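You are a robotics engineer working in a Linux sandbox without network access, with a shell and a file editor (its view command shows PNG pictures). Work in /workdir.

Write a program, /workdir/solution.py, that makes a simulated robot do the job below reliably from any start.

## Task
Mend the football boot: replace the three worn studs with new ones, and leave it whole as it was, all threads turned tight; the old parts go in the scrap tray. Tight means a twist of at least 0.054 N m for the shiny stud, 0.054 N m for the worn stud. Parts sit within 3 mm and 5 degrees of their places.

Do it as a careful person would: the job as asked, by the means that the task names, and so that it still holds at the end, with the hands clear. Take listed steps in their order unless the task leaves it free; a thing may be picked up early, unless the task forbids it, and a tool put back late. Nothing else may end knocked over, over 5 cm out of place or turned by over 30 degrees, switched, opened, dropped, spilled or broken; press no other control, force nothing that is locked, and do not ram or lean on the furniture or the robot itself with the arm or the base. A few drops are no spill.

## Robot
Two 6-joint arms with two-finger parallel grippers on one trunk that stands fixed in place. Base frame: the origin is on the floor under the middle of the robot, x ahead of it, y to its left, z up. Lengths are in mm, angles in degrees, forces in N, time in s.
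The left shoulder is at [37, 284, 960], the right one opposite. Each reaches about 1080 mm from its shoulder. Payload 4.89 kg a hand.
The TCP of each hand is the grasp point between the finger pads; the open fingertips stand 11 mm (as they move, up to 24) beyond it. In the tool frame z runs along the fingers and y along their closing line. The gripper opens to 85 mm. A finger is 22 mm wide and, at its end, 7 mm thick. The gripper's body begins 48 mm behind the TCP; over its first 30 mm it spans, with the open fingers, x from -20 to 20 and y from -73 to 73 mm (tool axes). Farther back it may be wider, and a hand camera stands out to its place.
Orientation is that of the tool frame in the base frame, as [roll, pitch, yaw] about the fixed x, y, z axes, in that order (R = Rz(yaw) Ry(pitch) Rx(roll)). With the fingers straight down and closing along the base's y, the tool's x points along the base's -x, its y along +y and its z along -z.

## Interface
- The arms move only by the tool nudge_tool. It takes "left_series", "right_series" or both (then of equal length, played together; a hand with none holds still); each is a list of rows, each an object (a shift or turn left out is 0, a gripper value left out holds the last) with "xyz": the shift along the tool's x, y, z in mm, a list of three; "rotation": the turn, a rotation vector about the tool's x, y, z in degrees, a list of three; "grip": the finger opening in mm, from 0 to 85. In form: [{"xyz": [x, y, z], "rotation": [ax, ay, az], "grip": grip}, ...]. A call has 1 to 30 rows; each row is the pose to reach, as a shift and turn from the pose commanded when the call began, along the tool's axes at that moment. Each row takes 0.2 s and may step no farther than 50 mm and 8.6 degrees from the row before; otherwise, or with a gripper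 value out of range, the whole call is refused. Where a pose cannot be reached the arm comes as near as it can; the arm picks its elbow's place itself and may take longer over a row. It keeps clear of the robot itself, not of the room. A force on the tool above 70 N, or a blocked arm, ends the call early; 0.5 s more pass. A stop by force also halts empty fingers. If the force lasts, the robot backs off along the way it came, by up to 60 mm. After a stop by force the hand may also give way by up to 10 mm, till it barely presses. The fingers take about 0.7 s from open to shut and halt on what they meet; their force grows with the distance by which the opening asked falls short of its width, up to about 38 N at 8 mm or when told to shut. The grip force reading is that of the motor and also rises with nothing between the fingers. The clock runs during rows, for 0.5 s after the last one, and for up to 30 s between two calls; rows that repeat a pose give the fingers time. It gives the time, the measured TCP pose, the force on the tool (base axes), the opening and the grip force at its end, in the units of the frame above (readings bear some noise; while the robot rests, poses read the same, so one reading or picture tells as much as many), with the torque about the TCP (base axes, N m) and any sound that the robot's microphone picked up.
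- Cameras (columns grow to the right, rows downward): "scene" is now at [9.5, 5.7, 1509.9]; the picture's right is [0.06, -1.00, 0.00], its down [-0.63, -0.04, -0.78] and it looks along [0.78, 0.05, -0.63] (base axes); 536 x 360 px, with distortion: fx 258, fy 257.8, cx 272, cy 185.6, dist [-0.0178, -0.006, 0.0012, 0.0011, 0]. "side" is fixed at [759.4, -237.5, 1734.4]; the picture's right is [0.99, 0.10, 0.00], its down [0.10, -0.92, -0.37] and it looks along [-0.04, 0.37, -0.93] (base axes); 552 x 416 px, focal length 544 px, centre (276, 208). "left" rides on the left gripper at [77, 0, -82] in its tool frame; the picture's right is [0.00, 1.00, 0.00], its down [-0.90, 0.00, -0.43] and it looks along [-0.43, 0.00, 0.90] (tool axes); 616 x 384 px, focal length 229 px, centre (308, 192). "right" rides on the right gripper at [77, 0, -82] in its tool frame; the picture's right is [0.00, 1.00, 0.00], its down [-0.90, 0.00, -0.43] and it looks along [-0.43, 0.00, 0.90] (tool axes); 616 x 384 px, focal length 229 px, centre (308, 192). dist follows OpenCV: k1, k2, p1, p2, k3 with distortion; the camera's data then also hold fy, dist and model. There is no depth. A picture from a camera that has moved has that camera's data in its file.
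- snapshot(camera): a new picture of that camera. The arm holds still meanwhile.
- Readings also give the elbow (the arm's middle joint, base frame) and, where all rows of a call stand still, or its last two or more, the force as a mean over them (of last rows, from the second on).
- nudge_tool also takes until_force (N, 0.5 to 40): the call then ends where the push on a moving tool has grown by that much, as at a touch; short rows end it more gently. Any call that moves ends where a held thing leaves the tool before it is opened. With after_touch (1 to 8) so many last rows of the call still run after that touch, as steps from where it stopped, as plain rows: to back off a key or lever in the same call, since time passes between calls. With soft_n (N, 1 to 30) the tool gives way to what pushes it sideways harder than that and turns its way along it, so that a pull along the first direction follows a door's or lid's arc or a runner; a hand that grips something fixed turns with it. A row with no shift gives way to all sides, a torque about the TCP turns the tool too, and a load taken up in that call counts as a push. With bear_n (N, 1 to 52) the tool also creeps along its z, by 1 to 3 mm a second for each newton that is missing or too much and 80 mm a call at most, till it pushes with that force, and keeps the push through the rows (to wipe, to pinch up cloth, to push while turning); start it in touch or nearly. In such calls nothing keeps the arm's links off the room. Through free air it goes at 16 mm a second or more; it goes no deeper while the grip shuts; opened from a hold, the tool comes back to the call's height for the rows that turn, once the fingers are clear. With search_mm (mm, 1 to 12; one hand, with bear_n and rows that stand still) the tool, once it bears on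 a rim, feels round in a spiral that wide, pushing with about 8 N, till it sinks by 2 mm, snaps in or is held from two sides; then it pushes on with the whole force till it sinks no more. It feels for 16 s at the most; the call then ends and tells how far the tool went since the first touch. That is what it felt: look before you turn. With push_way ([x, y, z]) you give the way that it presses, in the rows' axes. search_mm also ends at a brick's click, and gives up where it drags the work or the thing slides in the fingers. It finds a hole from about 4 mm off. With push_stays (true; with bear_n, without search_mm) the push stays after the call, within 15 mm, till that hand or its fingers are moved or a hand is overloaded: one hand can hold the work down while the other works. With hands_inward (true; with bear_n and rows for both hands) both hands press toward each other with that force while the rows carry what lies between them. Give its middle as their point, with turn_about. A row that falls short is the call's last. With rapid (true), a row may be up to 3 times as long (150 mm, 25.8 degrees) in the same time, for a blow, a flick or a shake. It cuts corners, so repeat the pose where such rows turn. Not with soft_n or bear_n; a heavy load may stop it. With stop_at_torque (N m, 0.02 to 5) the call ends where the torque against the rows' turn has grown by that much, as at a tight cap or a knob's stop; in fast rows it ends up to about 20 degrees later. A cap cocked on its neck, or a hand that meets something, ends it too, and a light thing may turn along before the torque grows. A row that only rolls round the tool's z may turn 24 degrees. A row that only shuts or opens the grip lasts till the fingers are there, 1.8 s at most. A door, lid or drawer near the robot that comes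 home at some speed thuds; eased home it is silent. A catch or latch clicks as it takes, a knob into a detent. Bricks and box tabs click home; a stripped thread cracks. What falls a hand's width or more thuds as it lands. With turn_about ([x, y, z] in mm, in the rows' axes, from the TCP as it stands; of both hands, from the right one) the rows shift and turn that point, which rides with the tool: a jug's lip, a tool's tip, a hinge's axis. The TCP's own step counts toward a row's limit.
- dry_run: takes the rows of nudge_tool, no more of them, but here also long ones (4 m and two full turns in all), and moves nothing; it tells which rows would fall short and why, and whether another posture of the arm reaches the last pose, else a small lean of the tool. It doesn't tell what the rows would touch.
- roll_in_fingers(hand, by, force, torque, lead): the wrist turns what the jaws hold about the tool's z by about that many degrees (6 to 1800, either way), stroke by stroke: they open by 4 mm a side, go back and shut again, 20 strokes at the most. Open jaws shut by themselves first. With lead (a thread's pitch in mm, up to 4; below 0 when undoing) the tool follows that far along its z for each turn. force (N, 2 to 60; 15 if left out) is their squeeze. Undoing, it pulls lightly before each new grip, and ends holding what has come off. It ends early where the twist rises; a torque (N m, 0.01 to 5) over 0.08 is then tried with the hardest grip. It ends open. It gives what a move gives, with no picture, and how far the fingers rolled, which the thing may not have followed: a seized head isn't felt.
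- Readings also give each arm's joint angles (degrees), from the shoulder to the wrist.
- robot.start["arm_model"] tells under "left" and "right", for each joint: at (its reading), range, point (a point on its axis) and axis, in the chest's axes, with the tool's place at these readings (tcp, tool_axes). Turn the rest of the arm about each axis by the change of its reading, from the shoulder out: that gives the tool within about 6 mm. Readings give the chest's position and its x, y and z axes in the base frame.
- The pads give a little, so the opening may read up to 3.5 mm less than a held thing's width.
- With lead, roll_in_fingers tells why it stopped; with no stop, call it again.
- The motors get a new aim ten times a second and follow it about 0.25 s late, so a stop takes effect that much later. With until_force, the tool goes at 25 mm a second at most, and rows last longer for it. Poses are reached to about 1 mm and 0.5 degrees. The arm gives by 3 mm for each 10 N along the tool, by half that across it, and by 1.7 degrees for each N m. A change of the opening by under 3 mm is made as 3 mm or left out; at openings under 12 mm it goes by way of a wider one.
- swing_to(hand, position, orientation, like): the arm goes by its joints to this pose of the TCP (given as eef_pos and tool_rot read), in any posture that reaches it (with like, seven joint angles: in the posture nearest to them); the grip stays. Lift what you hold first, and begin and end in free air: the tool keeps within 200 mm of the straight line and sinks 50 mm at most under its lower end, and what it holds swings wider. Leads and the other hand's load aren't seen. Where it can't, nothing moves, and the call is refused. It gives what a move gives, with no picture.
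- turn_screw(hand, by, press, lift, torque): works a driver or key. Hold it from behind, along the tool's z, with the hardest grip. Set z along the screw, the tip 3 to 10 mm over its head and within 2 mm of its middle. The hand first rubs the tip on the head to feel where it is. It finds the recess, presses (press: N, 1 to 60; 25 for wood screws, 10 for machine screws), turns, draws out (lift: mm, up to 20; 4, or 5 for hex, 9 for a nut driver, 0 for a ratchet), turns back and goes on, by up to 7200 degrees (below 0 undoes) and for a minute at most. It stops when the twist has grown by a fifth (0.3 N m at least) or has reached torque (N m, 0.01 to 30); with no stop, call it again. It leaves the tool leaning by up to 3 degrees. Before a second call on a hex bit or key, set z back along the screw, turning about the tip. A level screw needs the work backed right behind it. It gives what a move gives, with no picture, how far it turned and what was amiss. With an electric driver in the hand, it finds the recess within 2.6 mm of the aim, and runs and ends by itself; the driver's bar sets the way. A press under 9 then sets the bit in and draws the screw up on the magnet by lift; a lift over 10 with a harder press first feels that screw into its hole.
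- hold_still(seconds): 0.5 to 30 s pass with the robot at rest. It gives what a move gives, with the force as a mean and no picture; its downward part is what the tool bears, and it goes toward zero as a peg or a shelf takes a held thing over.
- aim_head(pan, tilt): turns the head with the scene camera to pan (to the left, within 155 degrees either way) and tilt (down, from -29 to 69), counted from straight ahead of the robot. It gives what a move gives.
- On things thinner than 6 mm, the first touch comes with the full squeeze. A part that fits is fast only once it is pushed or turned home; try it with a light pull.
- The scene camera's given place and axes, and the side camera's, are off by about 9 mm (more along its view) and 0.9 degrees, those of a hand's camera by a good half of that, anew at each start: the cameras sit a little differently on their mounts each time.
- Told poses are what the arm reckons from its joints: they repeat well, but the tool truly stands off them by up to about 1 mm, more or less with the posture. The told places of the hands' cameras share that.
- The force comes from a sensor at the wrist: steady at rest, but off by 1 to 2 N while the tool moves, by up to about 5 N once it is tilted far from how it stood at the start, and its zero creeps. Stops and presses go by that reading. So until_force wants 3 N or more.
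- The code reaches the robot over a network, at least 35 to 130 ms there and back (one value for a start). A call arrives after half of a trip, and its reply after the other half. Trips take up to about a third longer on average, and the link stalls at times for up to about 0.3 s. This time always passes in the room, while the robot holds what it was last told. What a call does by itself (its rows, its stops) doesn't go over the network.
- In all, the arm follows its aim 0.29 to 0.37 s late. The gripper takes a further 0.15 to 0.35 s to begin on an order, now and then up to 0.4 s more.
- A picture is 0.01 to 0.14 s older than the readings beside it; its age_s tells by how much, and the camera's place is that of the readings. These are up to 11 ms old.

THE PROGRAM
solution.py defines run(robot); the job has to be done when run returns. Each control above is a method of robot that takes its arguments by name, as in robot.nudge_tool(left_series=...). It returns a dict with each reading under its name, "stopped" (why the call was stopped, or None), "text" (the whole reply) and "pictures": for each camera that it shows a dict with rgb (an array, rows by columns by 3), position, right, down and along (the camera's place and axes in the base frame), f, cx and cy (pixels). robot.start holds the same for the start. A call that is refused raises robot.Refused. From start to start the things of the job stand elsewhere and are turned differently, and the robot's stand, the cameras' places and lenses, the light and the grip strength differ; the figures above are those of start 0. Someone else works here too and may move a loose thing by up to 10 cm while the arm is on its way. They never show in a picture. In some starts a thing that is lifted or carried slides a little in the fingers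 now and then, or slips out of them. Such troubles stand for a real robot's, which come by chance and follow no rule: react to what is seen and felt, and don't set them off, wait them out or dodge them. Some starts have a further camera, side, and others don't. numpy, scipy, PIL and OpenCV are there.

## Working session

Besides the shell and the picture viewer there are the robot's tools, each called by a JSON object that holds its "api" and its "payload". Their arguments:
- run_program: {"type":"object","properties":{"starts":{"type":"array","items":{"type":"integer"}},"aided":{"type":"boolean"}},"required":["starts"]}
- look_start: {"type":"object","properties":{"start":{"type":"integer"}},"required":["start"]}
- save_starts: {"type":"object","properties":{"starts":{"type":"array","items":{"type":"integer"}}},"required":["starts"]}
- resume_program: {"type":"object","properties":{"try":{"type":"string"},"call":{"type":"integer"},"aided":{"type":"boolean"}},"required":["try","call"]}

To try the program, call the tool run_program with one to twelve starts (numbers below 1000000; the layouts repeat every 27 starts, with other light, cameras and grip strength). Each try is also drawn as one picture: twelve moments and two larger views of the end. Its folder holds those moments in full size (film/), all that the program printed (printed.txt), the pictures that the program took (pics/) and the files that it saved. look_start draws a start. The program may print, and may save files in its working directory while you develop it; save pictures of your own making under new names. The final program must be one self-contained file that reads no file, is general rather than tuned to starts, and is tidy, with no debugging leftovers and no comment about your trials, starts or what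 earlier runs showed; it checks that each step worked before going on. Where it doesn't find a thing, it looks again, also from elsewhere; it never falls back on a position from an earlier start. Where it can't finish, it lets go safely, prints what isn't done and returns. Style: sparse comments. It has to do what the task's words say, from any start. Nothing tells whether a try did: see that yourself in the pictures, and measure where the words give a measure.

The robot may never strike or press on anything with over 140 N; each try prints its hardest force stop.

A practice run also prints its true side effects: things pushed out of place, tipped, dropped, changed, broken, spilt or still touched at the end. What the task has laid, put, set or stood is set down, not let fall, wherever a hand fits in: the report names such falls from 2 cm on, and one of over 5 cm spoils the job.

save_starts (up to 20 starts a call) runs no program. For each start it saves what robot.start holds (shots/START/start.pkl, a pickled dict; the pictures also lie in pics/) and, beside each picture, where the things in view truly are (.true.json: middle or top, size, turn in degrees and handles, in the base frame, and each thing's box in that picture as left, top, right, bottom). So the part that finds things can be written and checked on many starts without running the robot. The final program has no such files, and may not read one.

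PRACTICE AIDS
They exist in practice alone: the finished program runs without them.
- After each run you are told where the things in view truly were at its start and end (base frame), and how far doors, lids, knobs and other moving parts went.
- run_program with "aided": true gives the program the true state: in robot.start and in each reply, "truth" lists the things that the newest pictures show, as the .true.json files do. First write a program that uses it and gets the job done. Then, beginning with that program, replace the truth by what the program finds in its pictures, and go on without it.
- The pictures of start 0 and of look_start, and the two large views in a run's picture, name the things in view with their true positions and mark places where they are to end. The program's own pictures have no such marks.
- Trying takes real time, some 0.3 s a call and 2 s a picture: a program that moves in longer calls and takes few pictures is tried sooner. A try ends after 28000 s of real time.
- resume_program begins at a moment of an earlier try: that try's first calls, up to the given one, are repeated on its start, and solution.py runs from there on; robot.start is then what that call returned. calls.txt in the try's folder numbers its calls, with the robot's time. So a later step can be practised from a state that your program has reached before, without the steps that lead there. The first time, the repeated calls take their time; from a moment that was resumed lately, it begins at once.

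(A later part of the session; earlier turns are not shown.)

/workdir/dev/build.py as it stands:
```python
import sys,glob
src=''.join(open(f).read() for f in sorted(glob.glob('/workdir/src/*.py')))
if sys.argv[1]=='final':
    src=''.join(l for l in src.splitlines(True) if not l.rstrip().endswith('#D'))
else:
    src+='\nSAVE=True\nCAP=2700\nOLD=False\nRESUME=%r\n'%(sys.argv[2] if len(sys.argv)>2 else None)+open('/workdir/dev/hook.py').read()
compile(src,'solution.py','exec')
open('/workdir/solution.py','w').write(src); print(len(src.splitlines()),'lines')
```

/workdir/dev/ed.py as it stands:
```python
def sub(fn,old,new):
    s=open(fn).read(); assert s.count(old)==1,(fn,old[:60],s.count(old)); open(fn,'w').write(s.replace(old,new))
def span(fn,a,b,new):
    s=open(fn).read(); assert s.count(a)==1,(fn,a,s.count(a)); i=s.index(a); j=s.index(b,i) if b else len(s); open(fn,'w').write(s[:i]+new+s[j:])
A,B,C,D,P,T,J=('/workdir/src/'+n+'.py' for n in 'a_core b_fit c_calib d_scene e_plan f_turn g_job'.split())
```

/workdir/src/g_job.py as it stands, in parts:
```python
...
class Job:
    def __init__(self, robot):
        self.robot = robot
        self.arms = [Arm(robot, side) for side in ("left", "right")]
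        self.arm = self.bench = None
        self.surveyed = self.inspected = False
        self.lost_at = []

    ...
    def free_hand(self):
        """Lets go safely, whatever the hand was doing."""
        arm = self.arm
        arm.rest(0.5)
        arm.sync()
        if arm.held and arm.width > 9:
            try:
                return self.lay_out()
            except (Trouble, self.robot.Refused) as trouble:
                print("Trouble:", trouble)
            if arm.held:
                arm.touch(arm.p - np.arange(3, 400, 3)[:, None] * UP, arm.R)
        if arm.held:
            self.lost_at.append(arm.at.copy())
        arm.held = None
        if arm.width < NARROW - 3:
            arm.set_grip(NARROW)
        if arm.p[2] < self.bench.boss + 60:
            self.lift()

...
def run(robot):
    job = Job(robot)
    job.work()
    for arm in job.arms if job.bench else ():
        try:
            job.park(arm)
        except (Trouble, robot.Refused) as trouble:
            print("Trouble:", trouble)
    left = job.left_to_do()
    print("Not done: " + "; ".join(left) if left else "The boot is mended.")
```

View /workdir/v/m.png

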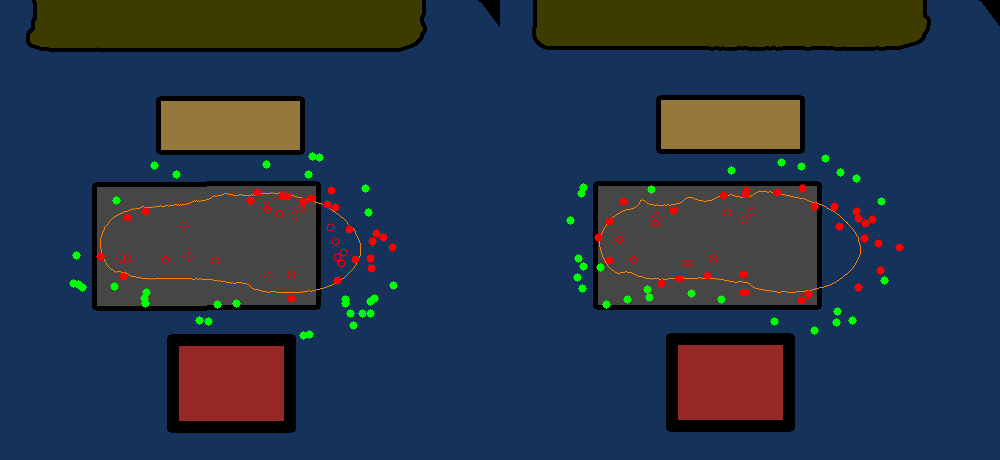

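```bash
cd /workdir/dev; python - <<'EOF'
from ed import *
sub(J,'''            except (Trouble, self.robot.Refused) as trouble:
                print("Trouble:", trouble)
                setbacks''','''            except self.mishaps as trouble:
                print("Trouble:", trouble)
                isinstance(trouble, Trouble) or __import__("traceback").print_exc(file=__import__("sys").stdout)  #D
                setbacks''')
sub(J,'''            except (Trouble, self.robot.Refused) as trouble:''','''            except self.mishaps as trouble:''')
sub(J,'''        except (Trouble, robot.Refused) as trouble:''','''        except job.mishaps as trouble:''')
sub(J,'''        self.robot = robot
''','''        self.robot = robot
        self.mishaps = Trouble, robot.Refused, ValueError, IndexError, cv2.error
''')
EOF
sed -i 's/CAP=2700/CAP=3000/' build.py; python build.py dev; OMP_NUM_THREADS=1 python fake.py 16
```

```text
1963 lines
16 ([], 973) supply 6 [] arms rrrrrr sw ['340', '336', '340', '340', '336', '340'] 31s
```

{"api": "run_program", "payload": {"starts": [67,68,37,44,47,48,49,30,34,36,46,50], "aided": true}}

```text
start 67: the program ran to its end; ended at 1676 s after 767 calls; force stops 0; side effects: none; picture: runs/016_start67/film.png
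truly, at the start (base frame, mm): shiny stud middle [837.0, -15.0, 749.0], turned 79.0 degrees; shiny stud middle [716.0, 85.0, 909.0], turned 0.0 degrees; shiny stud middle [831.0, 36.0, 909.0], turned 0.0 degrees; shiny stud middle [739.0, -73.0, 751.0], turned 111.0 degrees; shiny stud middle [748.0, -18.0, 752.0], turned 102.0 degrees; shiny stud middle [891.0, 91.0, 909.0], turned 0.0 degrees; worn stud middle [716.0, 44.0, 906.0], turned 0.0 degrees; worn stud middle [831.0, 94.0, 906.0], turned 0.0 degrees; worn stud middle [891.0, 37.0, 906.0], turned 0.0 degrees; scrap tray top [818.0, 205.0, 745.0], turned 0.0 degrees; navy cream jar middle [673.0, 313.0, 761.0], turned -90.0 degrees; brown cream jar middle [674.0, -186.0, 769.0], turned 0.0 degrees; shine brush middle [712.0, -263.0, 768.0], turned 0.0 degrees
truly, at the end (base frame, mm): shiny stud middle [716.0, 44.0, 909.0], turned -55.0 degrees; shiny stud middle [716.0, 85.0, 909.0], turned 0.0 degrees; shiny stud middle [831.0, 36.0, 909.0], turned 0.0 degrees; shiny stud middle [891.0, 37.0, 909.0], turned -164.0 degrees; shiny stud middle [831.0, 94.0, 909.0], turned 167.0 degrees; shiny stud middle [891.0, 91.0, 909.0], turned 0.0 degrees; worn stud middle [833.0, 229.0, 754.0], turned 172.0 degrees; worn stud middle [849.0, 203.0, 754.0], turned 90.0 degrees; worn stud middle [788.0, 207.0, 753.0], turned 24.0 degrees; scrap tray top [818.0, 205.0, 745.0], turned 0.0 degrees; spacer middle [658.0, -418.0, 757.0], turned -90.0 degrees; thumb nut middle [658.0, -362.0, 747.0], turned -90.0 degrees; navy cream jar middle [673.0, 313.0, 761.0], turned -90.0 degrees
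truly, parts that move: brown carton right top flap turns from 90 (shut) to 0 (open) degrees: -0 at the start, -0 to -0 on the way, -0 at the end; brown carton right wall turns from 90 (shut) to 0 (open) degrees: 2 at the start, 2 to 2 on the way, 2 at the end; brown carton right bottom flap turns from 90 (shut) to 0 (open) degrees: -0 at the start, -0 to -0 on the way, -0 at the end; brown carton back bottom flap turns from 90 (shut) to 0 (open) degrees: 0 at the start, 0 to 0 on the way, 0 at the end
in: 0.98 True [ 0.   0.2 -0.2] flat 6
strokes left [830.9  93.4 901.8] sweep 340 lean 0 t 1236.4
   grip 80 w16.0 e0.6 F[-0.4 -0.9  1. ]
   grip 80 w16.0 e-0.2 F[ 1.1 -0.1  0.9]
   pull 2.0: 3.1
   pull 3.5: 4.9
   twist 2154 -0.089 w16.0 [-0.3 -1.8  1.3]
   twist 2157 0.041 w16.0 [ 0.2 -0.8  1.1]
   twist 2158 0.051 w16.0 [ 0.4 -0.2  0.2]
   twist 2160 0.091 w16.0 [ 0.1 -0.2  0.8]
   twist 2161 0.071 w16.0 [ 0.9 -0.3  1. ]
   twist 2163 0.031 w16.0 [0.5 0.1 0.7]
   twist 2165 0.111 w16.0 [ 0.1 -0.3  0. ]
   twist 2167 0.141 w16.0 [ 0.3 -0.3  0.6]
tight at 2167
== [612] t=1355.0 supply [715.  44.]
   loose new table [837.4 -14.7 750. ] t90 1.25;
      true err [ 0.2 -0.5  1. ] tilt 90
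pick [837.4 -14.7 750. ] merit 6.7 lean 20 open 25 short -0.7 True [ 0.1 -0.1  2.7]
   held 1.18 w18.4 [12.  -0.  17.1] [-0.94  0.    0.35] moved [-0.1  0.2 -0.1] 2
      true centre err (tool) [-0.4  0.2 -0.6] tilt 90 mine 92
set down True 1.0 [677.  -52.4 770.6]
== [636] t=1420.2 supply [715.  44.]
   loose new table [673.7 -53.5 749.6] t90 1.01;
      true err [-0.5  0.5  0.6] tilt 90
   track 2 0.90 [-0.3  0.2] 0.0
   stud in: 0.27 True [ 3.8  0.7 -3.2] flat 13
pick [673.7 -53.5 749.6] merit 7.4 lean 60 open 25 short -0.6 True [0.7 0.3 4.5]
   held 0.64 w18.4 [-1.6 -0.  26.5] [-0.5   0.   -0.87] moved [-0.2  0.2 -0.2] 0
      true centre err (tool) [-0.3  0.1 -0.2] tilt 0 mine 0
insert [0. 0. 0.] True [0.5 1.  1.3] sweep 80 lean 30 [1.5 2.9 1.9]
   pull 2.0: 2.8
   pull 3.5: 4.5
== [673] t=1489.4 drive_home [715.  44.]
   track 5 0.74 [0.3 0.5] -0.2
   stud in: 1.16 True [ 0.9 -0.1  0.4] flat -30
strokes left [716.2  44.9 901.8] sweep 336 lean 0 t 1496.4
   grip 80 w16.0 e-0.3 F[-0.5 -1.6  1.6]
   grip 80 w16.0 e0.1 F[0.3 0.7 0.9]
   pull 2.0: 5.3
   twist 2173 -0.080 w16.0 [ 0.5 -0.5  0.6]
   twist 2175 0.030 w16.0 [1.  0.  0.8]
   twist 2178 0.090 w16.0 [0.5 0.1 0.3]
   twist 2179 0.090 w16.0 [ 0.7 -0.1  0.6]
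   twist 2181 0.090 w16.0 [0.3 0.4 0.8]
   twist 2182 0.135 w16.0 [ 0.4 -0.2  0.4]
   twist 2184 0.180 w16.3 [1.  0.5 0.6]
tight at 2184
== [736] t=1619.5 _insp
   track 6 0.92 [0.6 0. ] -0.0
   stud in: 0.99 True [-0.1 -0.  -0.2] flat 7
   track 5 0.78 [-0.1 -0.5] 0.1
   stud in: 1.04 True [ 0.3  0.3 -0.6] flat 3
   track 6 0.85 [-0.1  0.6] -0.1
   stud in: 0.97 True [-0.6 -0.3 -0.5] flat 4
   loose worn tray [848.2 203.3 756. ] t0 1.15; worn tray [816.6 204.7 756. ] t0 1.08; worn tray [789.1 208.  754.6] t42 1.05;
The boot is mended.
wall 2086 cpu 109 sim 1675.8

start 68: the program ran to its end; ended at 1633 s after 744 calls; force stops 0; side effects: none; picture: runs/016_start68/film.png
truly, at the start (base frame, mm): shiny stud middle [761.0, -88.0, 749.0], turned 115.0 degrees; shiny stud middle [716.0, 85.0, 909.0], turned 0.0 degrees; shiny stud middle [831.0, 36.0, 909.0], turned 0.0 degrees; shiny stud middle [789.0, -18.0, 749.0], turned 176.0 degrees; shiny stud middle [839.0, -20.0, 751.0], turned 5.0 degrees; shiny stud middle [891.0, 91.0, 909.0], turned 0.0 degrees; worn stud middle [716.0, 44.0, 906.0], turned 0.0 degrees; worn stud middle [831.0, 94.0, 906.0], turned 0.0 degrees; worn stud middle [891.0, 37.0, 906.0], turned 0.0 degrees; scrap tray top [838.0, 213.0, 745.0], turned 1.0 degrees; navy cream jar middle [673.0, 313.0, 761.0], turned -90.0 degrees; brown carton right bottom flap middle [683.0, 455.0, 745.0], turned to -0.0 degrees (shut 90.0, open 0.0); brown carton back bottom flap middle [679.0, 490.0, 752.0], turned to 0.0 degrees (shut 90.0, open 0.0); suede brush middle [783.0, 313.0, 760.0], turned -2.0 degrees; brown carton right wall middle [773.0, 455.0, 745.0], turned to 2.0 degrees (shut 90.0, open 0.0); brown carton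 back wall middle [773.0, 490.0, 752.0], turned to 178.0 degrees (shut 90.0, open 0.0)
truly, at the end (base frame, mm): shiny stud middle [891.0, 37.0, 909.0], turned 166.0 degrees; shiny stud middle [716.0, 85.0, 909.0], turned 0.0 degrees; shiny stud middle [831.0, 36.0, 909.0], turned 0.0 degrees; shiny stud middle [831.0, 94.0, 909.0], turned 164.0 degrees; shiny stud middle [716.0, 44.0, 909.0], turned -128.0 degrees; shiny stud middle [891.0, 91.0, 909.0], turned 0.0 degrees; worn stud middle [838.0, 212.0, 754.0], turned 90.0 degrees; worn stud middle [869.0, 214.0, 754.0], turned 90.0 degrees; worn stud middle [805.0, 210.0, 753.0], turned 43.0 degrees; scrap tray top [838.0, 213.0, 745.0], turned 1.0 degrees; spacer middle [658.0, -418.0, 757.0], turned -90.0 degrees; navy cream jar middle [673.0, 313.0, 761.0], turned -90.0 degrees; thumb nut middle [658.0, -362.0, 747.0], turned -90.0 degrees
truly, parts that move: brown carton right bottom flap turns from 90 (shut) to 0 (open) degrees: -0 at the start, -0 to -0 on the way, -0 at the end; brown carton back bottom flap turns from 90 (shut) to 0 (open) degrees: 0 at the start, 0 to 0 on the way, 0 at the end; brown carton right wall turns from 90 (shut) to 0 (open) degrees: 2 at the start, 2 to 2 on the way, 2 at the end; brown carton back wall turns from 90 (shut) to 0 (open) degrees: 178 at the start, 178 to 178 on the way, 178 at the end; brown carton right top flap turns from 90 (shut) to 0 (open) degrees: -0 at the start, -0 to -0 on the way, -0 at the end
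.] True [0.  0.4 1.2] sweep 80 lean 26 [-1.   1.5 -0.1]
   pull 2.0: 2.9
   pull 3.5: 6.4
== [540] t=1208.3 drive_home [831.  94.]
   track 4 0.70 [ 0.6 -0.5] -0.2
   stud in: 0.91 True [-0.3  0.3 -0.1] flat -1
strokes left [830.9  93.4 901.1] sweep 340 lean 0 t 1215.1
   grip 80 w16.1 e0.3 F[ 0.4 -1.  -0.7]
   grip 80 w16.1 e0.2 F[ 0.2 -0.6 -0.6]
   pull 2.0: 5.8
   twist 2154 -0.110 w16.1 [ 0.4 -0.5 -0.7]
   twist 2156 0.080 w16.1 [ 0.3 -0.9 -0.5]
   twist 2158 0.080 w16.1 [ 0.2 -1.1 -0.9]
   twist 2159 0.080 w16.1 [ 0.5 -1.1 -0.7]
   twist 2161 0.080 w16.1 [ 0.5 -0.9 -1.4]
   twist 2162 0.200 w16.1 [ 0.3 -1.2 -1.4]
tight at 2162
== [597] t=1333.2 supply [716.  44.]
   loose new table [839.9 -20.7 750.8] t111 0.83;
      true err [ 0.2 -0.4  0.1] tilt 111
pick [839.9 -20.7 750.8] merit 3.8 lean 19 open 33 short 0.0 True [-0.5 -0.9  0.4]
   held 1.14 w22.8 [ 1.   4.9 17. ] [ 0.61 -0.68  0.42] moved [-0.6 -0.2 -0.4] 6
      true centre err (tool) [ 0.   0.2 -0.3] tilt 114 mine 116
set down True 0.9 [687.7 170.  769.8]
== [620] t=1388.5 supply [716.  44.]
   loose new table [682.7 173.1 749.4] t90 1.05;
      true err [-0.6 -0.3  0.4] tilt 90
   track 2 0.72 [-0.2 -0.3] 0.0
   stud in: 0.21 True [ 2.6  2.2 -3. ] flat -14
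pick [682.7 173.1 749.4] merit 7.4 lean 60 open 29 short 0.1 True [ 0.1 -1.4 -0.5]
   held 0.45 w18.4 [-1.3  0.  26.7] [-0.5  -0.   -0.87] moved [-0.2 -0.8 -0.1] 0
      true centre err (tool) [-0.1 -0.   0.2] tilt 0 mine 1
insert [0. 0. 0.] True [0.5 0.5 1.8] sweep 80 lean 30 [0.2 2.  0.2]
   pull 2.0: 1.7
   pull 3.5: 4.9
== [657] t=1459.5 drive_home [715.  43.]
   track 4 0.66 [-0.4  0.5] 0.0
   stud in: 0.93 True [1.  0.6 0.5] flat -6
strokes left [715.9  44.5 901.1] sweep 336 lean 0 t 1466.3
   grip 80 w16.1 e-0.6 F[ 1.5 -3.8 -0.7]
   grip 80 w16.1 e0.4 F[ 0.7 -0.7 -1.3]
   pull 2.0: 5.9
   twist 2151 -0.080 w16.1 [ 0.7 -0.5 -0.8]
   twist 2154 0.120 w16.1 [ 0.4 -1.  -0.5]
   twist 2155 0.110 w16.1 [ 0.5 -1.  -0.6]
   twist 2157 0.110 w16.1 [ 0.7 -0.7 -0.4]
   twist 2158 0.175 w16.1 [ 0.9 -0.9 -0.8]
tight at 2158
== [713] t=1580.2 _insp
   track 3 0.75 [ 0.1 -0.7] 0.1
   stud in: 0.74 True [ 0.2  0.1 -0.6] flat 4
   track 6 0.73 [0.3 0.1] -0.2
   stud in: 0.86 True [-0.5 -0.2  0.6] flat 1
   track 5 0.78 [0.6 0.2] 0.3
   stud in: 0.85 True [-0.2 -0.1  0.1] flat 3
   loose worn tray [868.4 213.3 755.6] t0 0.94; worn tray [837.7 212.4 755.4] t0 0.92; worn tray [806.  209.7 754.5] t41 0.88;
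The boot is mended.
wall 2078 cpu 99 sim 1633.2

start 37: the program ran to its end; ended at 1843 s after 847 calls; force stops 0; side effects: none; picture: runs/016_start37/film.png
truly, at the start (base frame, mm): shiny stud middle [884.0, -126.0, 752.0], turned -84.0 degrees; shiny stud middle [716.0, 35.0, 909.0], turned 0.0 degrees; shiny stud middle [831.0, -14.0, 909.0], turned 0.0 degrees; shiny stud middle [814.0, -149.0, 749.0], turned -68.0 degrees; shiny stud middle [759.0, -137.0, 749.0], turned 29.0 degrees; shiny stud middle [891.0, 41.0, 909.0], turned 0.0 degrees; worn stud middle [716.0, -6.0, 906.0], turned 0.0 degrees; worn stud middle [831.0, 44.0, 906.0], turned 0.0 degrees; worn stud middle [891.0, -13.0, 906.0], turned 0.0 degrees; scrap tray top [818.0, 155.0, 745.0], turned 0.0 degrees; brown cream jar middle [674.0, -236.0, 769.0], turned 0.0 degrees; navy cream jar middle [673.0, 263.0, 761.0], turned -90.0 degrees
truly, at the end (base frame, mm): shiny stud middle [716.0, -6.0, 909.0], turned -95.0 degrees; shiny stud middle [716.0, 35.0, 909.0], turned 0.0 degrees; shiny stud middle [831.0, -15.0, 909.0], turned 0.0 degrees; shiny stud middle [831.0, 43.0, 909.0], turned -150.0 degrees; shiny stud middle [891.0, -14.0, 909.0], turned -136.0 degrees; shiny stud middle [891.0, 40.0, 909.0], turned 0.0 degrees; worn stud middle [817.0, 154.0, 754.0], turned 75.0 degrees; worn stud middle [849.0, 155.0, 754.0], turned 75.0 degrees; worn stud middle [788.0, 152.0, 753.0], turned 26.0 degrees; scrap tray top [818.0, 155.0, 745.0], turned 0.0 degrees; spacer middle [658.0, -468.0, 757.0], turned -90.0 degrees; thumb nut middle [658.0, -412.0, 747.0], turned -90.0 degrees
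truly, parts that move: brown carton right top flap turns from 90 (shut) to 0 (open) degrees: -0 at the start, -0 to -0 on the way, -0 at the end; brown carton right wall turns from 90 (shut) to 0 (open) degrees: 2 at the start, 2 to 2 on the way, 2 at the end; brown carton right bottom flap turns from 90 (shut) to 0 (open) degrees: -0 at the start, -0 to -0 on the way, -0 at the end
1
   grip 80 w16.0 e-0.0 F[-0.2 -0.7 -0.1]
   grip 80 w16.0 e0.0 F[ 0.2 -1.2  0.5]
   pull 2.0: 5.1
   twist 2150 -0.080 w16.0 [-0.5 -0.8 -0.2]
   twist 2153 0.070 w16.0 [-0.4 -0.6  0.4]
   twist 2154 0.090 w16.0 [-0.1 -0.8  0. ]
   twist 2156 0.100 w16.0 [-0.1 -0.7  0.1]
   twist 2157 0.100 w16.0 [ 0.1 -0.5  0.2]
   twist 2159 0.090 w16.0 [ 0.3 -0.4  0.2]
   twist 2160 0.090 w16.0 [-0.1  0.   0. ]
   twist 2162 0.090 w16.0 [ 0.1  0.  -0.1]
   twist 2163 0.090 w16.0 [-0.4 -0.5 -0.3]
   twist 2165 0.230 w16.0 [-0.1 -0.5  0.4]
tight at 2165
== [696] t=1523.4 supply [716.  -5.]
   loose new table [ 883.4 -127.3  752.6] t126 0.76;
      true err [-0.6 -0.7  1.1] tilt 125
pick [ 883.4 -127.3  752.6] merit 11.6 lean 4 open 29 short -0.8 True [ 0.2 -0.7  1.5]
   held 0.81 w18.0 [-10.   -0.1  10.5] [0.75 0.01 0.66] moved [-0.  -1.1 -0. ] 5
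      true centre err (tool) [-0.7 -0.1  0.2] tilt 125 mine 131
set down True -0.1 [697.7 131.1 767.5]
== [720] t=1585.2 supply [716.  -5.]
   loose new table [702.6 128.5 749.5] t90 1.18;
      true err [ 0.4 -0.7  0.5] tilt 90
   track 5 0.78 [-0.3 -0.4] -0.0
   stud in: 0.18 True [-0.7 -3.6 -1.9] flat -14
pick [702.6 128.5 749.5] merit 5.9 lean 52 open 29 short -0.5 True [-0.3  1.6  3.8]
   held 1.20 w18.4 [-0.6 -0.  27.2] [ 0.61  0.   -0.79] moved [0.2 0.2 0.1] 0
      true centre err (tool) [0.4 0.1 0.1] tilt 0 mine 0
insert [0. 0. 0.] True [ 0.3 -0.3  0.4] sweep 80 lean 38 [ 1.5 -3.1 -0.1]
   pull 2.0: 1.2
   pull 3.5: 2.9
   pull 5.0: 4.7
== [758] t=1659.1 drive_home [715.  -6.]
   track 3 0.92 [-0.  -0.1] 0.2
   stud in: 1.03 True [ 0.4  0.3 -0.3] flat -2
strokes left [715.6  -5.4 901.9] sweep 336 lean 0 t 1666.6
   grip 80 w16.0 e-0.5 F[-0.3 -1.4 -0.1]
   grip 80 w16.0 e-0.3 F[-0.2 -0.6  0.1]
   pull 2.0: 3.0
   pull 3.5: 4.7
   twist 2151 -0.091 w16.0 [ 0.  -0.6  0.9]
   twist 2154 0.109 w16.0 [-0.7 -1.1  0.8]
   twist 2155 0.099 w16.0 [-0.4 -1.1  0.6]
   twist 2157 0.099 w16.0 [-0.1 -1.3  0.1]
   twist 2158 0.109 w16.0 [ 0.1 -1.5  0.1]
   twist 2160 0.149 w16.0 [-0.4 -1.2 -0.2]
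tight at 2160
== [816] t=1789.7 _insp
   track 4 0.93 [-0.2  0.3] -0.2
   stud in: 1.03 True [ 0.   0.4 -0.1] flat -0
   track 4 0.99 [0.4 0.3] -0.1
   stud in: 1.14 True [-0.1  0.2 -0.2] flat 5
   track 5 0.94 [-0.1 -0.1] 0.1
   stud in: 1.03 True [ 0.1 -0.5 -0.6] flat 3
   loose worn tray [848.3 154.6 755.5] t0 1.26; worn tray [816.1 154.3 755.6] t0 1.22; worn tray [788.7 151.5 754.3] t43 1.09;
The boot is mended.
wall 2153 cpu 88 sim 1843.5

start 44: the program ran to its end; ended at 1912 s after 858 calls; force stops 0; side effects: none; picture: runs/016_start44/film.png
truly, at the start (base frame, mm): shiny stud middle [799.0, -195.0, 749.0], turned 126.0 degrees; shiny stud middle [716.0, -15.0, 909.0], turned 0.0 degrees; shiny stud middle [831.0, -64.0, 909.0], turned 0.0 degrees; shiny stud middle [731.0, -127.0, 749.0], turned 30.0 degrees; shiny stud middle [862.0, -120.0, 753.0], turned 92.0 degrees; shiny stud middle [891.0, -9.0, 909.0], turned 0.0 degrees; worn stud middle [716.0, -56.0, 906.0], turned 0.0 degrees; worn stud middle [831.0, -6.0, 906.0], turned 0.0 degrees; worn stud middle [891.0, -63.0, 906.0], turned 0.0 degrees; scrap tray top [836.0, 113.0, 745.0], turned 2.0 degrees; brown cream jar middle [674.0, -286.0, 769.0], turned 0.0 degrees
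truly, at the end (base frame, mm): shiny stud middle [832.0, -6.0, 909.0], turned 71.0 degrees; shiny stud middle [717.0, -13.0, 909.0], turned -1.0 degrees; shiny stud middle [831.0, -64.0, 909.0], turned -1.0 degrees; shiny stud middle [891.0, -64.0, 909.0], turned 172.0 degrees; shiny stud middle [716.0, -54.0, 909.0], turned -102.0 degrees; shiny stud middle [892.0, -10.0, 909.0], turned -1.0 degrees; worn stud middle [836.0, 113.0, 754.0], turned 89.0 degrees; worn stud middle [869.0, 115.0, 754.0], turned 90.0 degrees; worn stud middle [808.0, 110.0, 753.0], turned -86.0 degrees; scrap tray top [836.0, 113.0, 745.0], turned 2.0 degrees; brown cream jar middle [674.0, -286.0, 769.0], turned 0.0 degrees
truly, parts that move: brown carton right bottom flap turns from 90 (shut) to 0 (open) degrees: -0 at the start, -0 to -0 on the way, -0 at the end; brown carton back bottom flap turns from 90 (shut) to 0 (open) degrees: 0 at the start, 0 to 0 on the way, 0 at the end; brown carton right wall turns from 90 (shut) to 0 (open) degrees: 2 at the start, 2 to 2 on the way, 2 at the end; brown carton right top flap turns from 90 (shut) to 0 (open) degrees: -0 at the start, -0 to -0 on the way, -0 at the end; brown carton back top flap turns from 90 (shut) to 0 (open) degrees: 0 at the start, 0 to 0 on the way, 0 at the end
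.5 lean 1 open 33 short -0.7 True [-0.3  0.6  0.2]
   held 1.16 w24.2 [-2.3  7.  14.2] [ 0.05 -0.94  0.35] moved [-1.8  0.1  0.2] 6
      true centre err (tool) [-0.8  0.6  1.9] tilt 110 mine 110
set down True -1.2 [694.2  91.8 765.6]
== [702] t=1608.5 supply [717. -54.]
   loose new table [694.2  91.1 749.2] t106 1.11;
      true err [-0.1  0.3 -0.5] tilt 106
pick [694.2  91.1 749.2] merit 13.5 lean 1 open 33 short -0.7 True [-0.5  0.3  0.8]
   held 1.23 w24.6 [ 0.1  7.  15.1] [ 0.05 -1.    0.09] moved [ 0.1 -0.8  0.1] 10
      true centre err (tool) [ 0.3  0.9 -0.2] tilt 100 mine 96
set down True 0.9 [682.3 114.2 765.8]
== [723] t=1649.8 supply [717. -54.]
   loose new table [683.7 114.4 749.5] t92 1.05;
      true err [1.5 0.6 0.5] tilt 90
   track 4 0.84 [-0.4 -1.1] -0.1
   stud in: 0.17 True [4.3 1.6 2. ] flat 23
pick [683.7 114.4 749.5] merit 6.5 lean 60 open 29 short -0.1 True [-0.1 -0.9  1.8]
   held 0.60 w18.3 [-1.  -0.  27.1] [-0.53 -0.   -0.85] moved [-0.7 -0.1 -0.6] 0
      true centre err (tool) [ 0.1 -0.2  0.8] tilt 2 mine 0
insert [0. 0. 0.] True [0.1 0.7 0.4] sweep 80 lean 32 [-2.8  4.6  2.5]
   pull 2.0: 2.9
   pull 3.5: 6.2
== [760] t=1719.3 drive_home [717. -55.]
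   track 5 0.72 [-0.1  0.6] 0.1
   stud in: 1.11 True [1.  1.2 0.5] flat -4
strokes left [717.5 -53.6 901.8] sweep 340 lean 0 t 1727.0
   grip 80 w16.0 e-1.0 F[-1.7 -2.  -0.2]
   grip 80 w16.0 e0.1 F[-0.3  0.6 -0.6]
   pull 2.0: 3.4
   pull 3.5: 5.3
   twist 2141 -0.030 w16.0 [-0.2  0.2 -1. ]
   twist 2143 0.070 w16.0 [-0.1  0.2 -1.1]
   twist 2145 0.090 w16.0 [-0.4  0.3 -3.2]
   twist 2146 0.100 w16.0 [-0.9  0.5 -4. ]
   twist 2148 0.060 w16.0 [-1.2  0.7 -4.3]
   twist 2149 0.110 w16.0 [-1.3  0.6 -3.8]
   twist 2151 0.130 w16.0 [-1.4  0.8 -3.4]
   twist 2152 0.110 w16.0 [-1.1  0.7 -4.2]
   twist 2154 0.110 w16.0 [-1.4  0.4 -3.3]
   twist 2155 0.080 w16.0 [-1.1  0.7 -4. ]
   twist 2157 0.130 w16.0 [-1.2  0.5 -3.5]
   twist 2158 0.140 w16.0 [-1.2  0.6 -3.9]
   twist 2160 0.120 w16.0 [-1.1  0.7 -3.7]
   twist 2161 0.280 w16.4 [-0.9  0.6 -1. ]
tight at 2161
== [827] t=1857.0 _insp
   track 5 0.84 [ 0.6 -0.5] -0.1
   stud in: 0.95 True [ 0.2 -0.1 -0.5] flat 3
   track 5 0.80 [-0.7  0.3] 0.0
   stud in: 0.99 True [0.3 0.5 0.4] flat 6
   track 4 0.77 [-0.2 -0. ] 0.0
   stud in: 0.93 True [ 0.5  0.5 -0.7] flat 2
   loose worn tray [869.  115.1 756.3] t0 1.07; worn tray [836.9 113.6 756.3] t0 0.98; worn tray [809.9 109.9 754.6] t41 0.93;
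The boot is mended.
wall 2272 cpu 138 sim 1912.0

start 47: the program ran to its end; ended at 1668 s after 787 calls; force stops 0; side effects: none; picture: runs/016_start47/film.png
truly, at the start (base frame, mm): shiny stud middle [808.0, -158.0, 748.0], turned -83.0 degrees; shiny stud middle [716.0, 35.0, 909.0], turned 0.0 degrees; shiny stud middle [831.0, -14.0, 909.0], turned 0.0 degrees; shiny stud middle [762.0, -55.0, 754.0], turned 102.0 degrees; shiny stud middle [852.0, -145.0, 749.0], turned -147.0 degrees; shiny stud middle [891.0, 41.0, 909.0], turned 0.0 degrees; worn stud middle [716.0, -6.0, 906.0], turned 0.0 degrees; worn stud middle [831.0, 44.0, 906.0], turned 0.0 degrees; worn stud middle [891.0, -13.0, 906.0], turned 0.0 degrees; scrap tray top [846.0, 166.0, 745.0], turned 0.0 degrees; navy cream jar middle [673.0, 263.0, 761.0], turned -90.0 degrees; brown cream jar middle [674.0, -236.0, 769.0], turned 0.0 degrees
truly, at the end (base frame, mm): shiny stud middle [891.0, -13.0, 909.0], turned 41.0 degrees; shiny stud middle [716.0, 36.0, 909.0], turned 0.0 degrees; shiny stud middle [831.0, -14.0, 909.0], turned 0.0 degrees; shiny stud middle [716.0, -5.0, 909.0], turned 129.0 degrees; shiny stud middle [831.0, 44.0, 909.0], turned -6.0 degrees; shiny stud middle [891.0, 41.0, 909.0], turned 0.0 degrees; worn stud middle [847.0, 166.0, 754.0], turned 90.0 degrees; worn stud middle [879.0, 165.0, 754.0], turned 90.0 degrees; worn stud middle [826.0, 162.0, 753.0], turned 78.0 degrees; scrap tray top [846.0, 166.0, 745.0], turned 0.0 degrees; thumb nut middle [658.0, -412.0, 747.0], turned -90.0 degrees
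truly, parts that move: brown carton right bottom flap turns from 90 (shut) to 0 (open) degrees: -0 at the start, -0 to -0 on the way, -0 at the end; brown carton back bottom flap turns from 90 (shut) to 0 (open) degrees: 0 at the start, 0 to 0 on the way, 0 at the end; brown carton right wall turns from 90 (shut) to 0 (open) degrees: 2 at the start, 2 to 2 on the way, 2 at the end; brown carton right top flap turns from 90 (shut) to 0 (open) degrees: -0 at the start, -0 to -0 on the way, -0 at the end; brown carton back top flap turns from 90 (shut) to 0 (open) degrees: 0 at the start, 0 to 0 on the way, 0 at the end
(tool) [-1.5  0.7 -0.4] tilt 5 mine 0
insert [0. 0. 0.] True [-0.1 -0.2  0.4] sweep 80 lean 4 [ 0.6 -1.1  1.6]
   pull 2.0: 2.7
   pull 3.5: 4.0
== [583] t=1250.5 drive_home [831.  44.]
   track 4 0.84 [-0.1 -0.8] -0.2
   stud in: 1.13 True [-0.2  0.1 -0.3] flat -30
strokes left [831.   43.6 902.4] sweep 340 lean 0 t 1264.2
   grip 80 w16.0 e-0.1 F[ 0.2 -0.3 -0.2]
   grip 80 w16.0 e0.2 F[-0.1 -0.8  0. ]
   pull 2.0: 4.8
   twist 2142 -0.020 w16.0 [-0.1 -0.5 -0.2]
   twist 2145 0.195 w16.5 [-0.4 -0.3  0.1]
tight at 2145
== [637] t=1366.7 supply [716.  -6.]
   loose new table [759.3 -54.  752.7] t180 1.35;
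      true err [1.3 0.  0.5] tilt 166
pick [759.3 -54.  752.7] merit 4.7 lean 14 open 33 short -0.5 True [ 0.9 -1.   1.9]
   held 0.60 w15.5 [-10.3  -0.2   9.9] [0.27 0.05 0.96] moved [-1.1  2.5 -1. ] 2
      true centre err (tool) [-2.9  0.6  2.7] tilt 176 mine 178
set down True -2.6 [688.5 -98.5 767.1]
== [660] t=1420.8 supply [716.  -6.]
   loose new table [ 688.3 -102.7  750.5] t90 0.86;
      true err [0.1 0.3 1.5] tilt 90
   track 3 0.87 [-0.4 -0.1] 0.0
   stud in: 0.14 True [ 0.8  3.1 -3.7] flat -9
pick [ 688.3 -102.7  750.5] merit 7.2 lean 60 open 29 short -0.5 True [0.8 1.3 5.5]
   held 0.65 w16.0 [-0.8 -0.  27.1] [-0.5   0.   -0.87] moved [-0.2 -0.3 -0.1] 0
      true centre err (tool) [-0.1 -0.5 -1. ] tilt 0 mine 1
insert [0. 0. 0.] True [0.8 0.  2.5] sweep 80 lean 30 [ 2.5  0.1 -0.5]
   pull 2.0: 4.0
== [696] t=1490.1 drive_home [715.  -6.]
   track 5 0.80 [0.3 1.1] 0.0
   stud in: 0.98 True [0.3 0.6 0.2] flat 2
strokes right [715.9  -4.2 902.4] sweep 340 lean 0 t 1497.2
   grip 80 w16.0 e-0.7 F[ 2.8 -3.5  1.6]
   grip 80 w16.0 e0.5 F[-3.2 -1.2  1.8]
   pull 2.0: 4.6
   twist 2154 -0.100 w16.0 [ 0.1 -0.7  1.2]
   twist 2156 0.070 w16.0 [ 0.2 -0.7  0.9]
   twist 2158 0.050 w16.0 [-0.3 -0.7  1.2]
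   twist 2159 0.040 w16.0 [-0.4 -0.6 -1.5]
   twist 2161 0.060 w16.0 [-0.5 -0.8 -1.7]
   twist 2162 0.050 w16.0 [-1.1 -1.3 -1.9]
   twist 2164 0.050 w16.0 [-0.6 -0.9 -2.1]
   twist 2165 0.150 w16.5 [ 0.  -1.1  1.1]
tight at 2165
== [755] t=1611.4 _insp
   track 6 0.83 [ 0.1 -0.5] 0.2
   stud in: 1.08 True [-0.5  0.1  1.1] flat 5
   track 4 0.80 [-0.4  0.3] -0.3
   stud in: 0.94 True [ 0.7  0.7 -1.2] flat 3
   track 6 0.83 [0.5 0.2] 0.1
   stud in: 0.94 True [-0.2  0.4  0.8] flat 7
   loose worn tray [846.5 166.2 755.6] t0 1.24; worn tray [879.2 165.4 755.6] t0 1.23; worn tray [827.3 161.3 753.6] t90 1.06;
The boot is mended.
wall 2137 cpu 124 sim 1668.3

start 48: the program ran to its end; ended at 1953 s after 881 calls; force stops 0; side effects: none; picture: runs/016_start48/film.png
truly, at the start (base frame, mm): shiny stud middle [806.0, -43.0, 749.0], turned 57.0 degrees; shiny stud middle [716.0, 135.0, 909.0], turned 0.0 degrees; shiny stud middle [831.0, 86.0, 909.0], turned 0.0 degrees; shiny stud middle [902.0, -28.0, 749.0], turned -149.0 degrees; shiny stud middle [769.0, 31.0, 751.0], turned 80.0 degrees; shiny stud middle [891.0, 141.0, 909.0], turned 0.0 degrees; worn stud middle [716.0, 94.0, 906.0], turned 0.0 degrees; worn stud middle [831.0, 144.0, 906.0], turned 0.0 degrees; worn stud middle [891.0, 87.0, 906.0], turned 0.0 degrees; scrap tray top [858.0, 258.0, 745.0], turned -1.0 degrees; navy cream jar middle [673.0, 363.0, 761.0], turned -90.0 degrees
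truly, at the end (base frame, mm): shiny stud middle [831.0, 144.0, 909.0], turned 170.0 degrees; shiny stud middle [716.0, 135.0, 909.0], turned 0.0 degrees; shiny stud middle [831.0, 86.0, 909.0], turned 0.0 degrees; shiny stud middle [891.0, 87.0, 909.0], turned -116.0 degrees; shiny stud middle [716.0, 94.0, 909.0], turned -35.0 degrees; shiny stud middle [891.0, 141.0, 909.0], turned 0.0 degrees; worn stud middle [856.0, 257.0, 754.0], turned 90.0 degrees; worn stud middle [890.0, 258.0, 754.0], turned 90.0 degrees; worn stud middle [828.0, 255.0, 753.0], turned 44.0 degrees; scrap tray top [858.0, 258.0, 745.0], turned -1.0 degrees; spacer middle [658.0, -368.0, 757.0], turned -90.0 degrees; navy cream jar middle [673.0, 363.0, 761.0], turned -90.0 degrees; sole brush middle [663.0, -465.0, 760.0], turned -88.0 degrees
truly, parts that move: brown carton right top flap turns from 90 (shut) to 0 (open) degrees: -0 at the start, -0 to -0 on the way, -0 at the end; brown carton right wall turns from 90 (shut) to 0 (open) degrees: 2 at the start, 2 to 2 on the way, 2 at the end; brown carton right bottom flap turns from 90 (shut) to 0 (open) degrees: -0 at the start, -0 to -0 on the way, -0 at the end; brown carton back bottom flap turns from 90 (shut) to 0 (open) degrees: 0 at the start, 0 to 0 on the way, 0 at the end
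162 0.155 w15.9 [-1.  -0.4 -0.1]
tight at 2162
== [645] t=1431.4 supply [890.  86.]
   loose new table [942.5  29.4 750. ] t90 0.99;
   track 5 0.94 [0.3 0.4] 0.1
survey right 14 [ 3.1  5.4 12.6  0.   0.3 -0.1] boss 901.7 mat 740.9 {'plate': array([795., 117.]), 'rack': array([818.,  -5.]), 'tray': array([856., 258.])} [('s', 830.3, 144.7), ('s', 716.7, 94.4), ('e', 890.2, 87.0), ('s', 716.3, 135.5), ('s', 830.8, 86.5), ('s', 890.8, 141.5)]
   loose new table [942.5  29.6 750.6] t90 1.28;
      true err [-0.2 -0.1  1.6] tilt 90
pick [942.5  29.6 750.6] merit 12.1 lean 23 open 33 short -0.6 True [0.2 1.  0.4]
   held 0.89 w22.9 [ 6.1 -5.6 16.7] [-0.61  0.74  0.28] moved [-0.2  0.9 -0.1] 3
      true centre err (tool) [-0.4 -0.1 -0.9] tilt 91 mine 92
set down True 1.1 [674.4  12.9 769.9]
== [710] t=1569.3 supply [890.  87.]
   loose new table [673.   12.  749.4] t90 1.04;
      true err [-0.2  0.9  0.4] tilt 90
   track 4 0.89 [0.1 0. ] -0.0
   stud in: 0.14 True [-1.1  3.  -3.2] flat 18
pick [673.   12.  749.4] merit 7.8 lean 60 open 29 short -0.0 True [-0.6  1.7 -1. ]
   held 0.81 w18.3 [-1.5  0.  25.8] [-0.5  -0.   -0.86] moved [-0.2 -0.7 -0.1] 0
      true centre err (tool) [ 0.2 -0.2 -0.3] tilt 0 mine 0
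insert [0. 0. 0.] True [ 0.5 -0.5  1.1] sweep 80 lean 30 [2.1 0.3 0.5]
   pull 2.0: 3.4
   pull 3.5: 4.9
== [745] t=1640.0 drive_home [890.  87.]
   track 5 0.85 [ 0.5 -0.8] -0.2
   stud in: 0.98 True [0.1 1.  0.5] flat 3
strokes left [890.9  87.3 901.7] sweep 140 lean 8 t 1653.2
   grip 80 w15.9 e-0.2 F[-0.9 -0.3 -0.8]
   grip 80 w15.9 e0.0 F[-0.5 -0.5 -0.8]
   pull 2.0: 1.7
   pull 3.5: 7.6
   twist 2148 -0.063 w15.9 [ 0.  -2.1 -0.5]
   twist 2150 0.039 w15.9 [ 4.4 -1.4 -2.6]
   twist 2153 0.048 w15.9 [ 4.3 -1.6 -1.5]
   twist 2154 0.040 w15.9 [ 4.3 -1.3 -2.1]
   twist 2157 0.038 w15.9 [ 4.5 -2.4 -1.8]
   twist 2159 0.050 w15.9 [ 4.4 -1.3 -2.6]
   twist 2161 0.041 w15.9 [ 4.  -0.7 -2.5]
   twist 2162 0.040 w15.9 [ 4.1 -1.6 -2.4]
   twist 2165 0.089 w15.9 [ 3.6 -2.1 -2.1]
   twist 2166 0.170 w16.5 [ 2.9 -2.  -2.8]
tight at 2166
== [850] t=1898.8 _insp
   track 5 0.91 [-0.3  0.5] 0.1
   stud in: 1.02 True [ 0.1 -0.4  0.2] flat 4
   track 6 0.78 [-0.8 -0. ] -0.1
   stud in: 1.07 True [-0.1  0.2  0.2] flat 2
   track 6 0.89 [1.  0.1] 0.1
   stud in: 0.94 True [ 0.8  0.1 -1.1] flat 1
   loose worn tray [856.8 257.7 755.9] t0 1.12; worn tray [889.9 258.5 755.9] t0 1.10; worn tray [829.5 255.4 754.5] t42 0.99;
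The boot is mended.
wall 2312 cpu 132 sim 1952.5

start 49: the program ran to its end; ended at 1634 s after 751 calls; force stops 0; side effects: none; picture: runs/016_start49/film.png
truly, at the start (base frame, mm): shiny stud middle [780.0, -168.0, 748.0], turned 26.0 degrees; shiny stud middle [716.0, 35.0, 909.0], turned 0.0 degrees; shiny stud middle [831.0, -14.0, 909.0], turned 0.0 degrees; shiny stud middle [909.0, -82.0, 750.0], turned 9.0 degrees; shiny stud middle [732.0, -89.0, 749.0], turned -78.0 degrees; shiny stud middle [891.0, 41.0, 909.0], turned 0.0 degrees; worn stud middle [716.0, -6.0, 906.0], turned 0.0 degrees; worn stud middle [831.0, 44.0, 906.0], turned 0.0 degrees; worn stud middle [891.0, -13.0, 906.0], turned 0.0 degrees; scrap tray top [879.0, 158.0, 745.0], turned 1.0 degrees; brown cream jar middle [674.0, -236.0, 769.0], turned 0.0 degrees; shine brush middle [712.0, -313.0, 768.0], turned 0.0 degrees; thumb nut middle [658.0, -412.0, 747.0], turned -90.0 degrees; black cream jar middle [752.0, -236.0, 769.0], turned 0.0 degrees; spacer middle [658.0, -468.0, 757.0], turned -90.0 degrees; thumb nut middle [720.0, -412.0, 747.0], turned -90.0 degrees
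truly, at the end (base frame, mm): shiny stud middle [716.0, -6.0, 909.0], turned 104.0 degrees; shiny stud middle [716.0, 35.0, 909.0], turned 0.0 degrees; shiny stud middle [831.0, -15.0, 909.0], turned 0.0 degrees; shiny stud middle [831.0, 43.0, 909.0], turned 90.0 degrees; shiny stud middle [891.0, -14.0, 909.0], turned -144.0 degrees; shiny stud middle [891.0, 40.0, 909.0], turned 0.0 degrees; worn stud middle [880.0, 158.0, 754.0], turned 90.0 degrees; worn stud middle [912.0, 159.0, 754.0], turned 90.0 degrees; worn stud middle [851.0, 155.0, 753.0], turned 28.0 degrees; scrap tray top [879.0, 158.0, 745.0], turned 1.0 degrees; spacer middle [658.0, -468.0, 757.0], turned -90.0 degrees; thumb nut middle [658.0, -412.0, 747.0], turned -90.0 degrees
truly, parts that move: brown carton right top flap turns from 90 (shut) to 0 (open) degrees: -0 at the start, -0 to -0 on the way, -0 at the end; brown carton right wall turns from 90 (shut) to 0 (open) degrees: 2 at the start, 2 to 2 on the way, 2 at the end; brown carton right bottom flap turns from 90 (shut) to 0 (open) degrees: -0 at the start, -0 to -0 on the way, -0 at the end; brown carton back top flap turns from 90 (shut) to 0 (open) degrees: 0 at the start, 0 to 0 on the way, 0 at the end
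l 2.0: 5.5
   twist 2150 -0.090 w15.9 [-0.7 -0.3  0.3]
   twist 2152 0.070 w15.9 [-0.6 -0.7  0.5]
   twist 2154 0.050 w15.9 [-1.  -0.8  0.4]
   twist 2155 0.070 w15.9 [-0.6 -0.3  0.2]
   twist 2157 0.080 w15.9 [-0.9  0.   0.2]
   twist 2158 0.080 w15.9 [-0.6 -0.4  0.6]
   twist 2160 0.080 w15.9 [-0.9 -0.4  0.4]
   twist 2161 0.080 w15.9 [-0.9 -0.2  0.5]
   twist 2163 0.090 w15.9 [-0.5 -0.9  0.8]
   twist 2164 0.230 w15.9 [-0.4 -0.9  0.4]
tight at 2164
== [600] t=1319.9 supply [716.  -5.]
   loose new table [ 780.3 -167.2  748.8] t90 1.01;
      true err [0.6 0.  0.8] tilt 90
pick [ 780.3 -167.2  748.8] merit 11.0 lean 3 open 33 short -0.4 True [ 0.  -1.1  0.3]
   held 1.06 w18.4 [-13.    0.6  17.2] [ 0.99 -0.12 -0.01] moved [-2.  -4.4 -1.1] 23
      true centre err (tool) [ 1.2 -0.3 -1.7] tilt 93 mine 92
set down True 1.9 [670.  -89.5 768.3]
== [623] t=1389.2 supply [716.  -5.]
   loose new table [677.3 -91.4 750. ] t90 0.95;
      true err [1.1 0.4 1. ] tilt 90
   track 5 0.83 [ 0.5 -0.4] -0.2
   stud in: 0.18 True [ 3.   0.3 -0.6] flat -16
pick [677.3 -91.4 750. ] merit 7.2 lean 60 open 29 short -0.4 True [-0.1 -2.1  1.3]
   held 0.71 w18.4 [-1.7  0.  26.3] [-0.5  -0.   -0.87] moved [-0.9 -0.4 -0.8] 0
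      true centre err (tool) [-0.  -0.  -0.1] tilt 1 mine 0
insert [0. 0. 0.] True [-0.7 -0.   0.8] sweep 80 lean 30 [-3.1 -2.6 -0.2]
   pull 2.0: 1.3
   pull 3.5: 5.8
== [659] t=1455.4 drive_home [717.  -6.]
   track 5 0.80 [-1.1  0. ] 0.1
   stud in: 0.99 True [0.3 0.3 0.1] flat 7
strokes right [716.1  -5.4 901.9] sweep 340 lean 0 t 1462.4
   grip 80 w15.9 e-0.2 F[ 0.5 -0.5  0.1]
   grip 80 w15.9 e0.2 F[ 0.8 -0.6 -0.1]
   pull 2.0: 3.7
   twist 2152 -0.080 w15.9 [ 0.  -0.3 -0.3]
   twist 2155 0.080 w15.9 [-0.2 -0.7 -0.4]
   twist 2156 0.090 w15.9 [ 0.3 -0.4  0. ]
   twist 2158 0.090 w15.9 [ 0.6 -0.6 -0.2]
   twist 2159 0.110 w15.9 [ 0.3 -0.6 -0.1]
   twist 2161 0.090 w15.9 [ 0.4 -0.4 -0.3]
   twist 2162 0.080 w15.9 [ 0.1 -0.6 -0.5]
   twist 2164 0.100 w15.9 [ 0.6 -0.9 -0.4]
   twist 2165 0.205 w15.9 [ 0.6 -0.5 -0.2]
tight at 2165
== [719] t=1573.3 _insp
   track 6 0.89 [ 1.1 -0.4] -0.1
   stud in: 1.02 True [0.1 0.  0.3] flat 3
   track 6 0.78 [ 0.3 -0.3] 0.2
   stud in: 0.88 True [ 0.2 -0.2 -0.4] flat 1
   track 6 0.85 [-0.1 -0.2] -0.3
   stud in: 1.00 True [ 0.4  0.  -0.1] flat 2
   loose worn tray [879.9 158.3 755.8] t0 0.99; worn tray [912.3 159.8 755.7] t0 0.99; worn tray [852.8 154.6 754.5] t42 0.89;
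The boot is mended.
wall 2061 cpu 148 sim 1634.0

start 30: the program ran to its end; ended at 1600 s after 733 calls; force stops 0; side effects: none; picture: runs/016_start30/film.png
truly, at the start (base frame, mm): shiny stud middle [896.0, -190.0, 749.0], turned -38.0 degrees; shiny stud middle [716.0, -15.0, 909.0], turned 0.0 degrees; shiny stud middle [831.0, -64.0, 909.0], turned 0.0 degrees; shiny stud middle [773.0, -194.0, 749.0], turned -38.0 degrees; shiny stud middle [875.0, -119.0, 749.0], turned 168.0 degrees; shiny stud middle [891.0, -9.0, 909.0], turned 0.0 degrees; worn stud middle [716.0, -56.0, 906.0], turned 0.0 degrees; worn stud middle [831.0, -6.0, 906.0], turned 0.0 degrees; worn stud middle [891.0, -63.0, 906.0], turned 0.0 degrees; scrap tray top [818.0, 105.0, 745.0], turned 0.0 degrees; brown cream jar middle [674.0, -286.0, 769.0], turned 0.0 degrees; shine brush middle [712.0, -363.0, 768.0], turned 0.0 degrees; black cream jar middle [752.0, -286.0, 769.0], turned 0.0 degrees; navy cream jar middle [673.0, 213.0, 761.0], turned -90.0 degrees; thumb nut middle [658.0, -462.0, 747.0], turned -90.0 degrees; dauber brush middle [818.0, -283.0, 787.0], turned -90.0 degrees
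truly, at the end (base frame, mm): shiny stud middle [831.0, -7.0, 909.0], turned -159.0 degrees; shiny stud middle [716.0, -15.0, 909.0], turned 0.0 degrees; shiny stud middle [831.0, -65.0, 909.0], turned 0.0 degrees; shiny stud middle [891.0, -64.0, 909.0], turned -155.0 degrees; shiny stud middle [716.0, -56.0, 909.0], turned -99.0 degrees; shiny stud middle [891.0, -10.0, 909.0], turned 0.0 degrees; worn stud middle [815.0, 100.0, 753.0], turned 115.0 degrees; worn stud middle [845.0, 102.0, 753.0], turned 39.0 degrees; worn stud middle [788.0, 107.0, 753.0], turned -74.0 degrees; scrap tray top [818.0, 105.0, 745.0], turned 0.0 degrees; brown cream jar middle [674.0, -286.0, 769.0], turned 0.0 degrees
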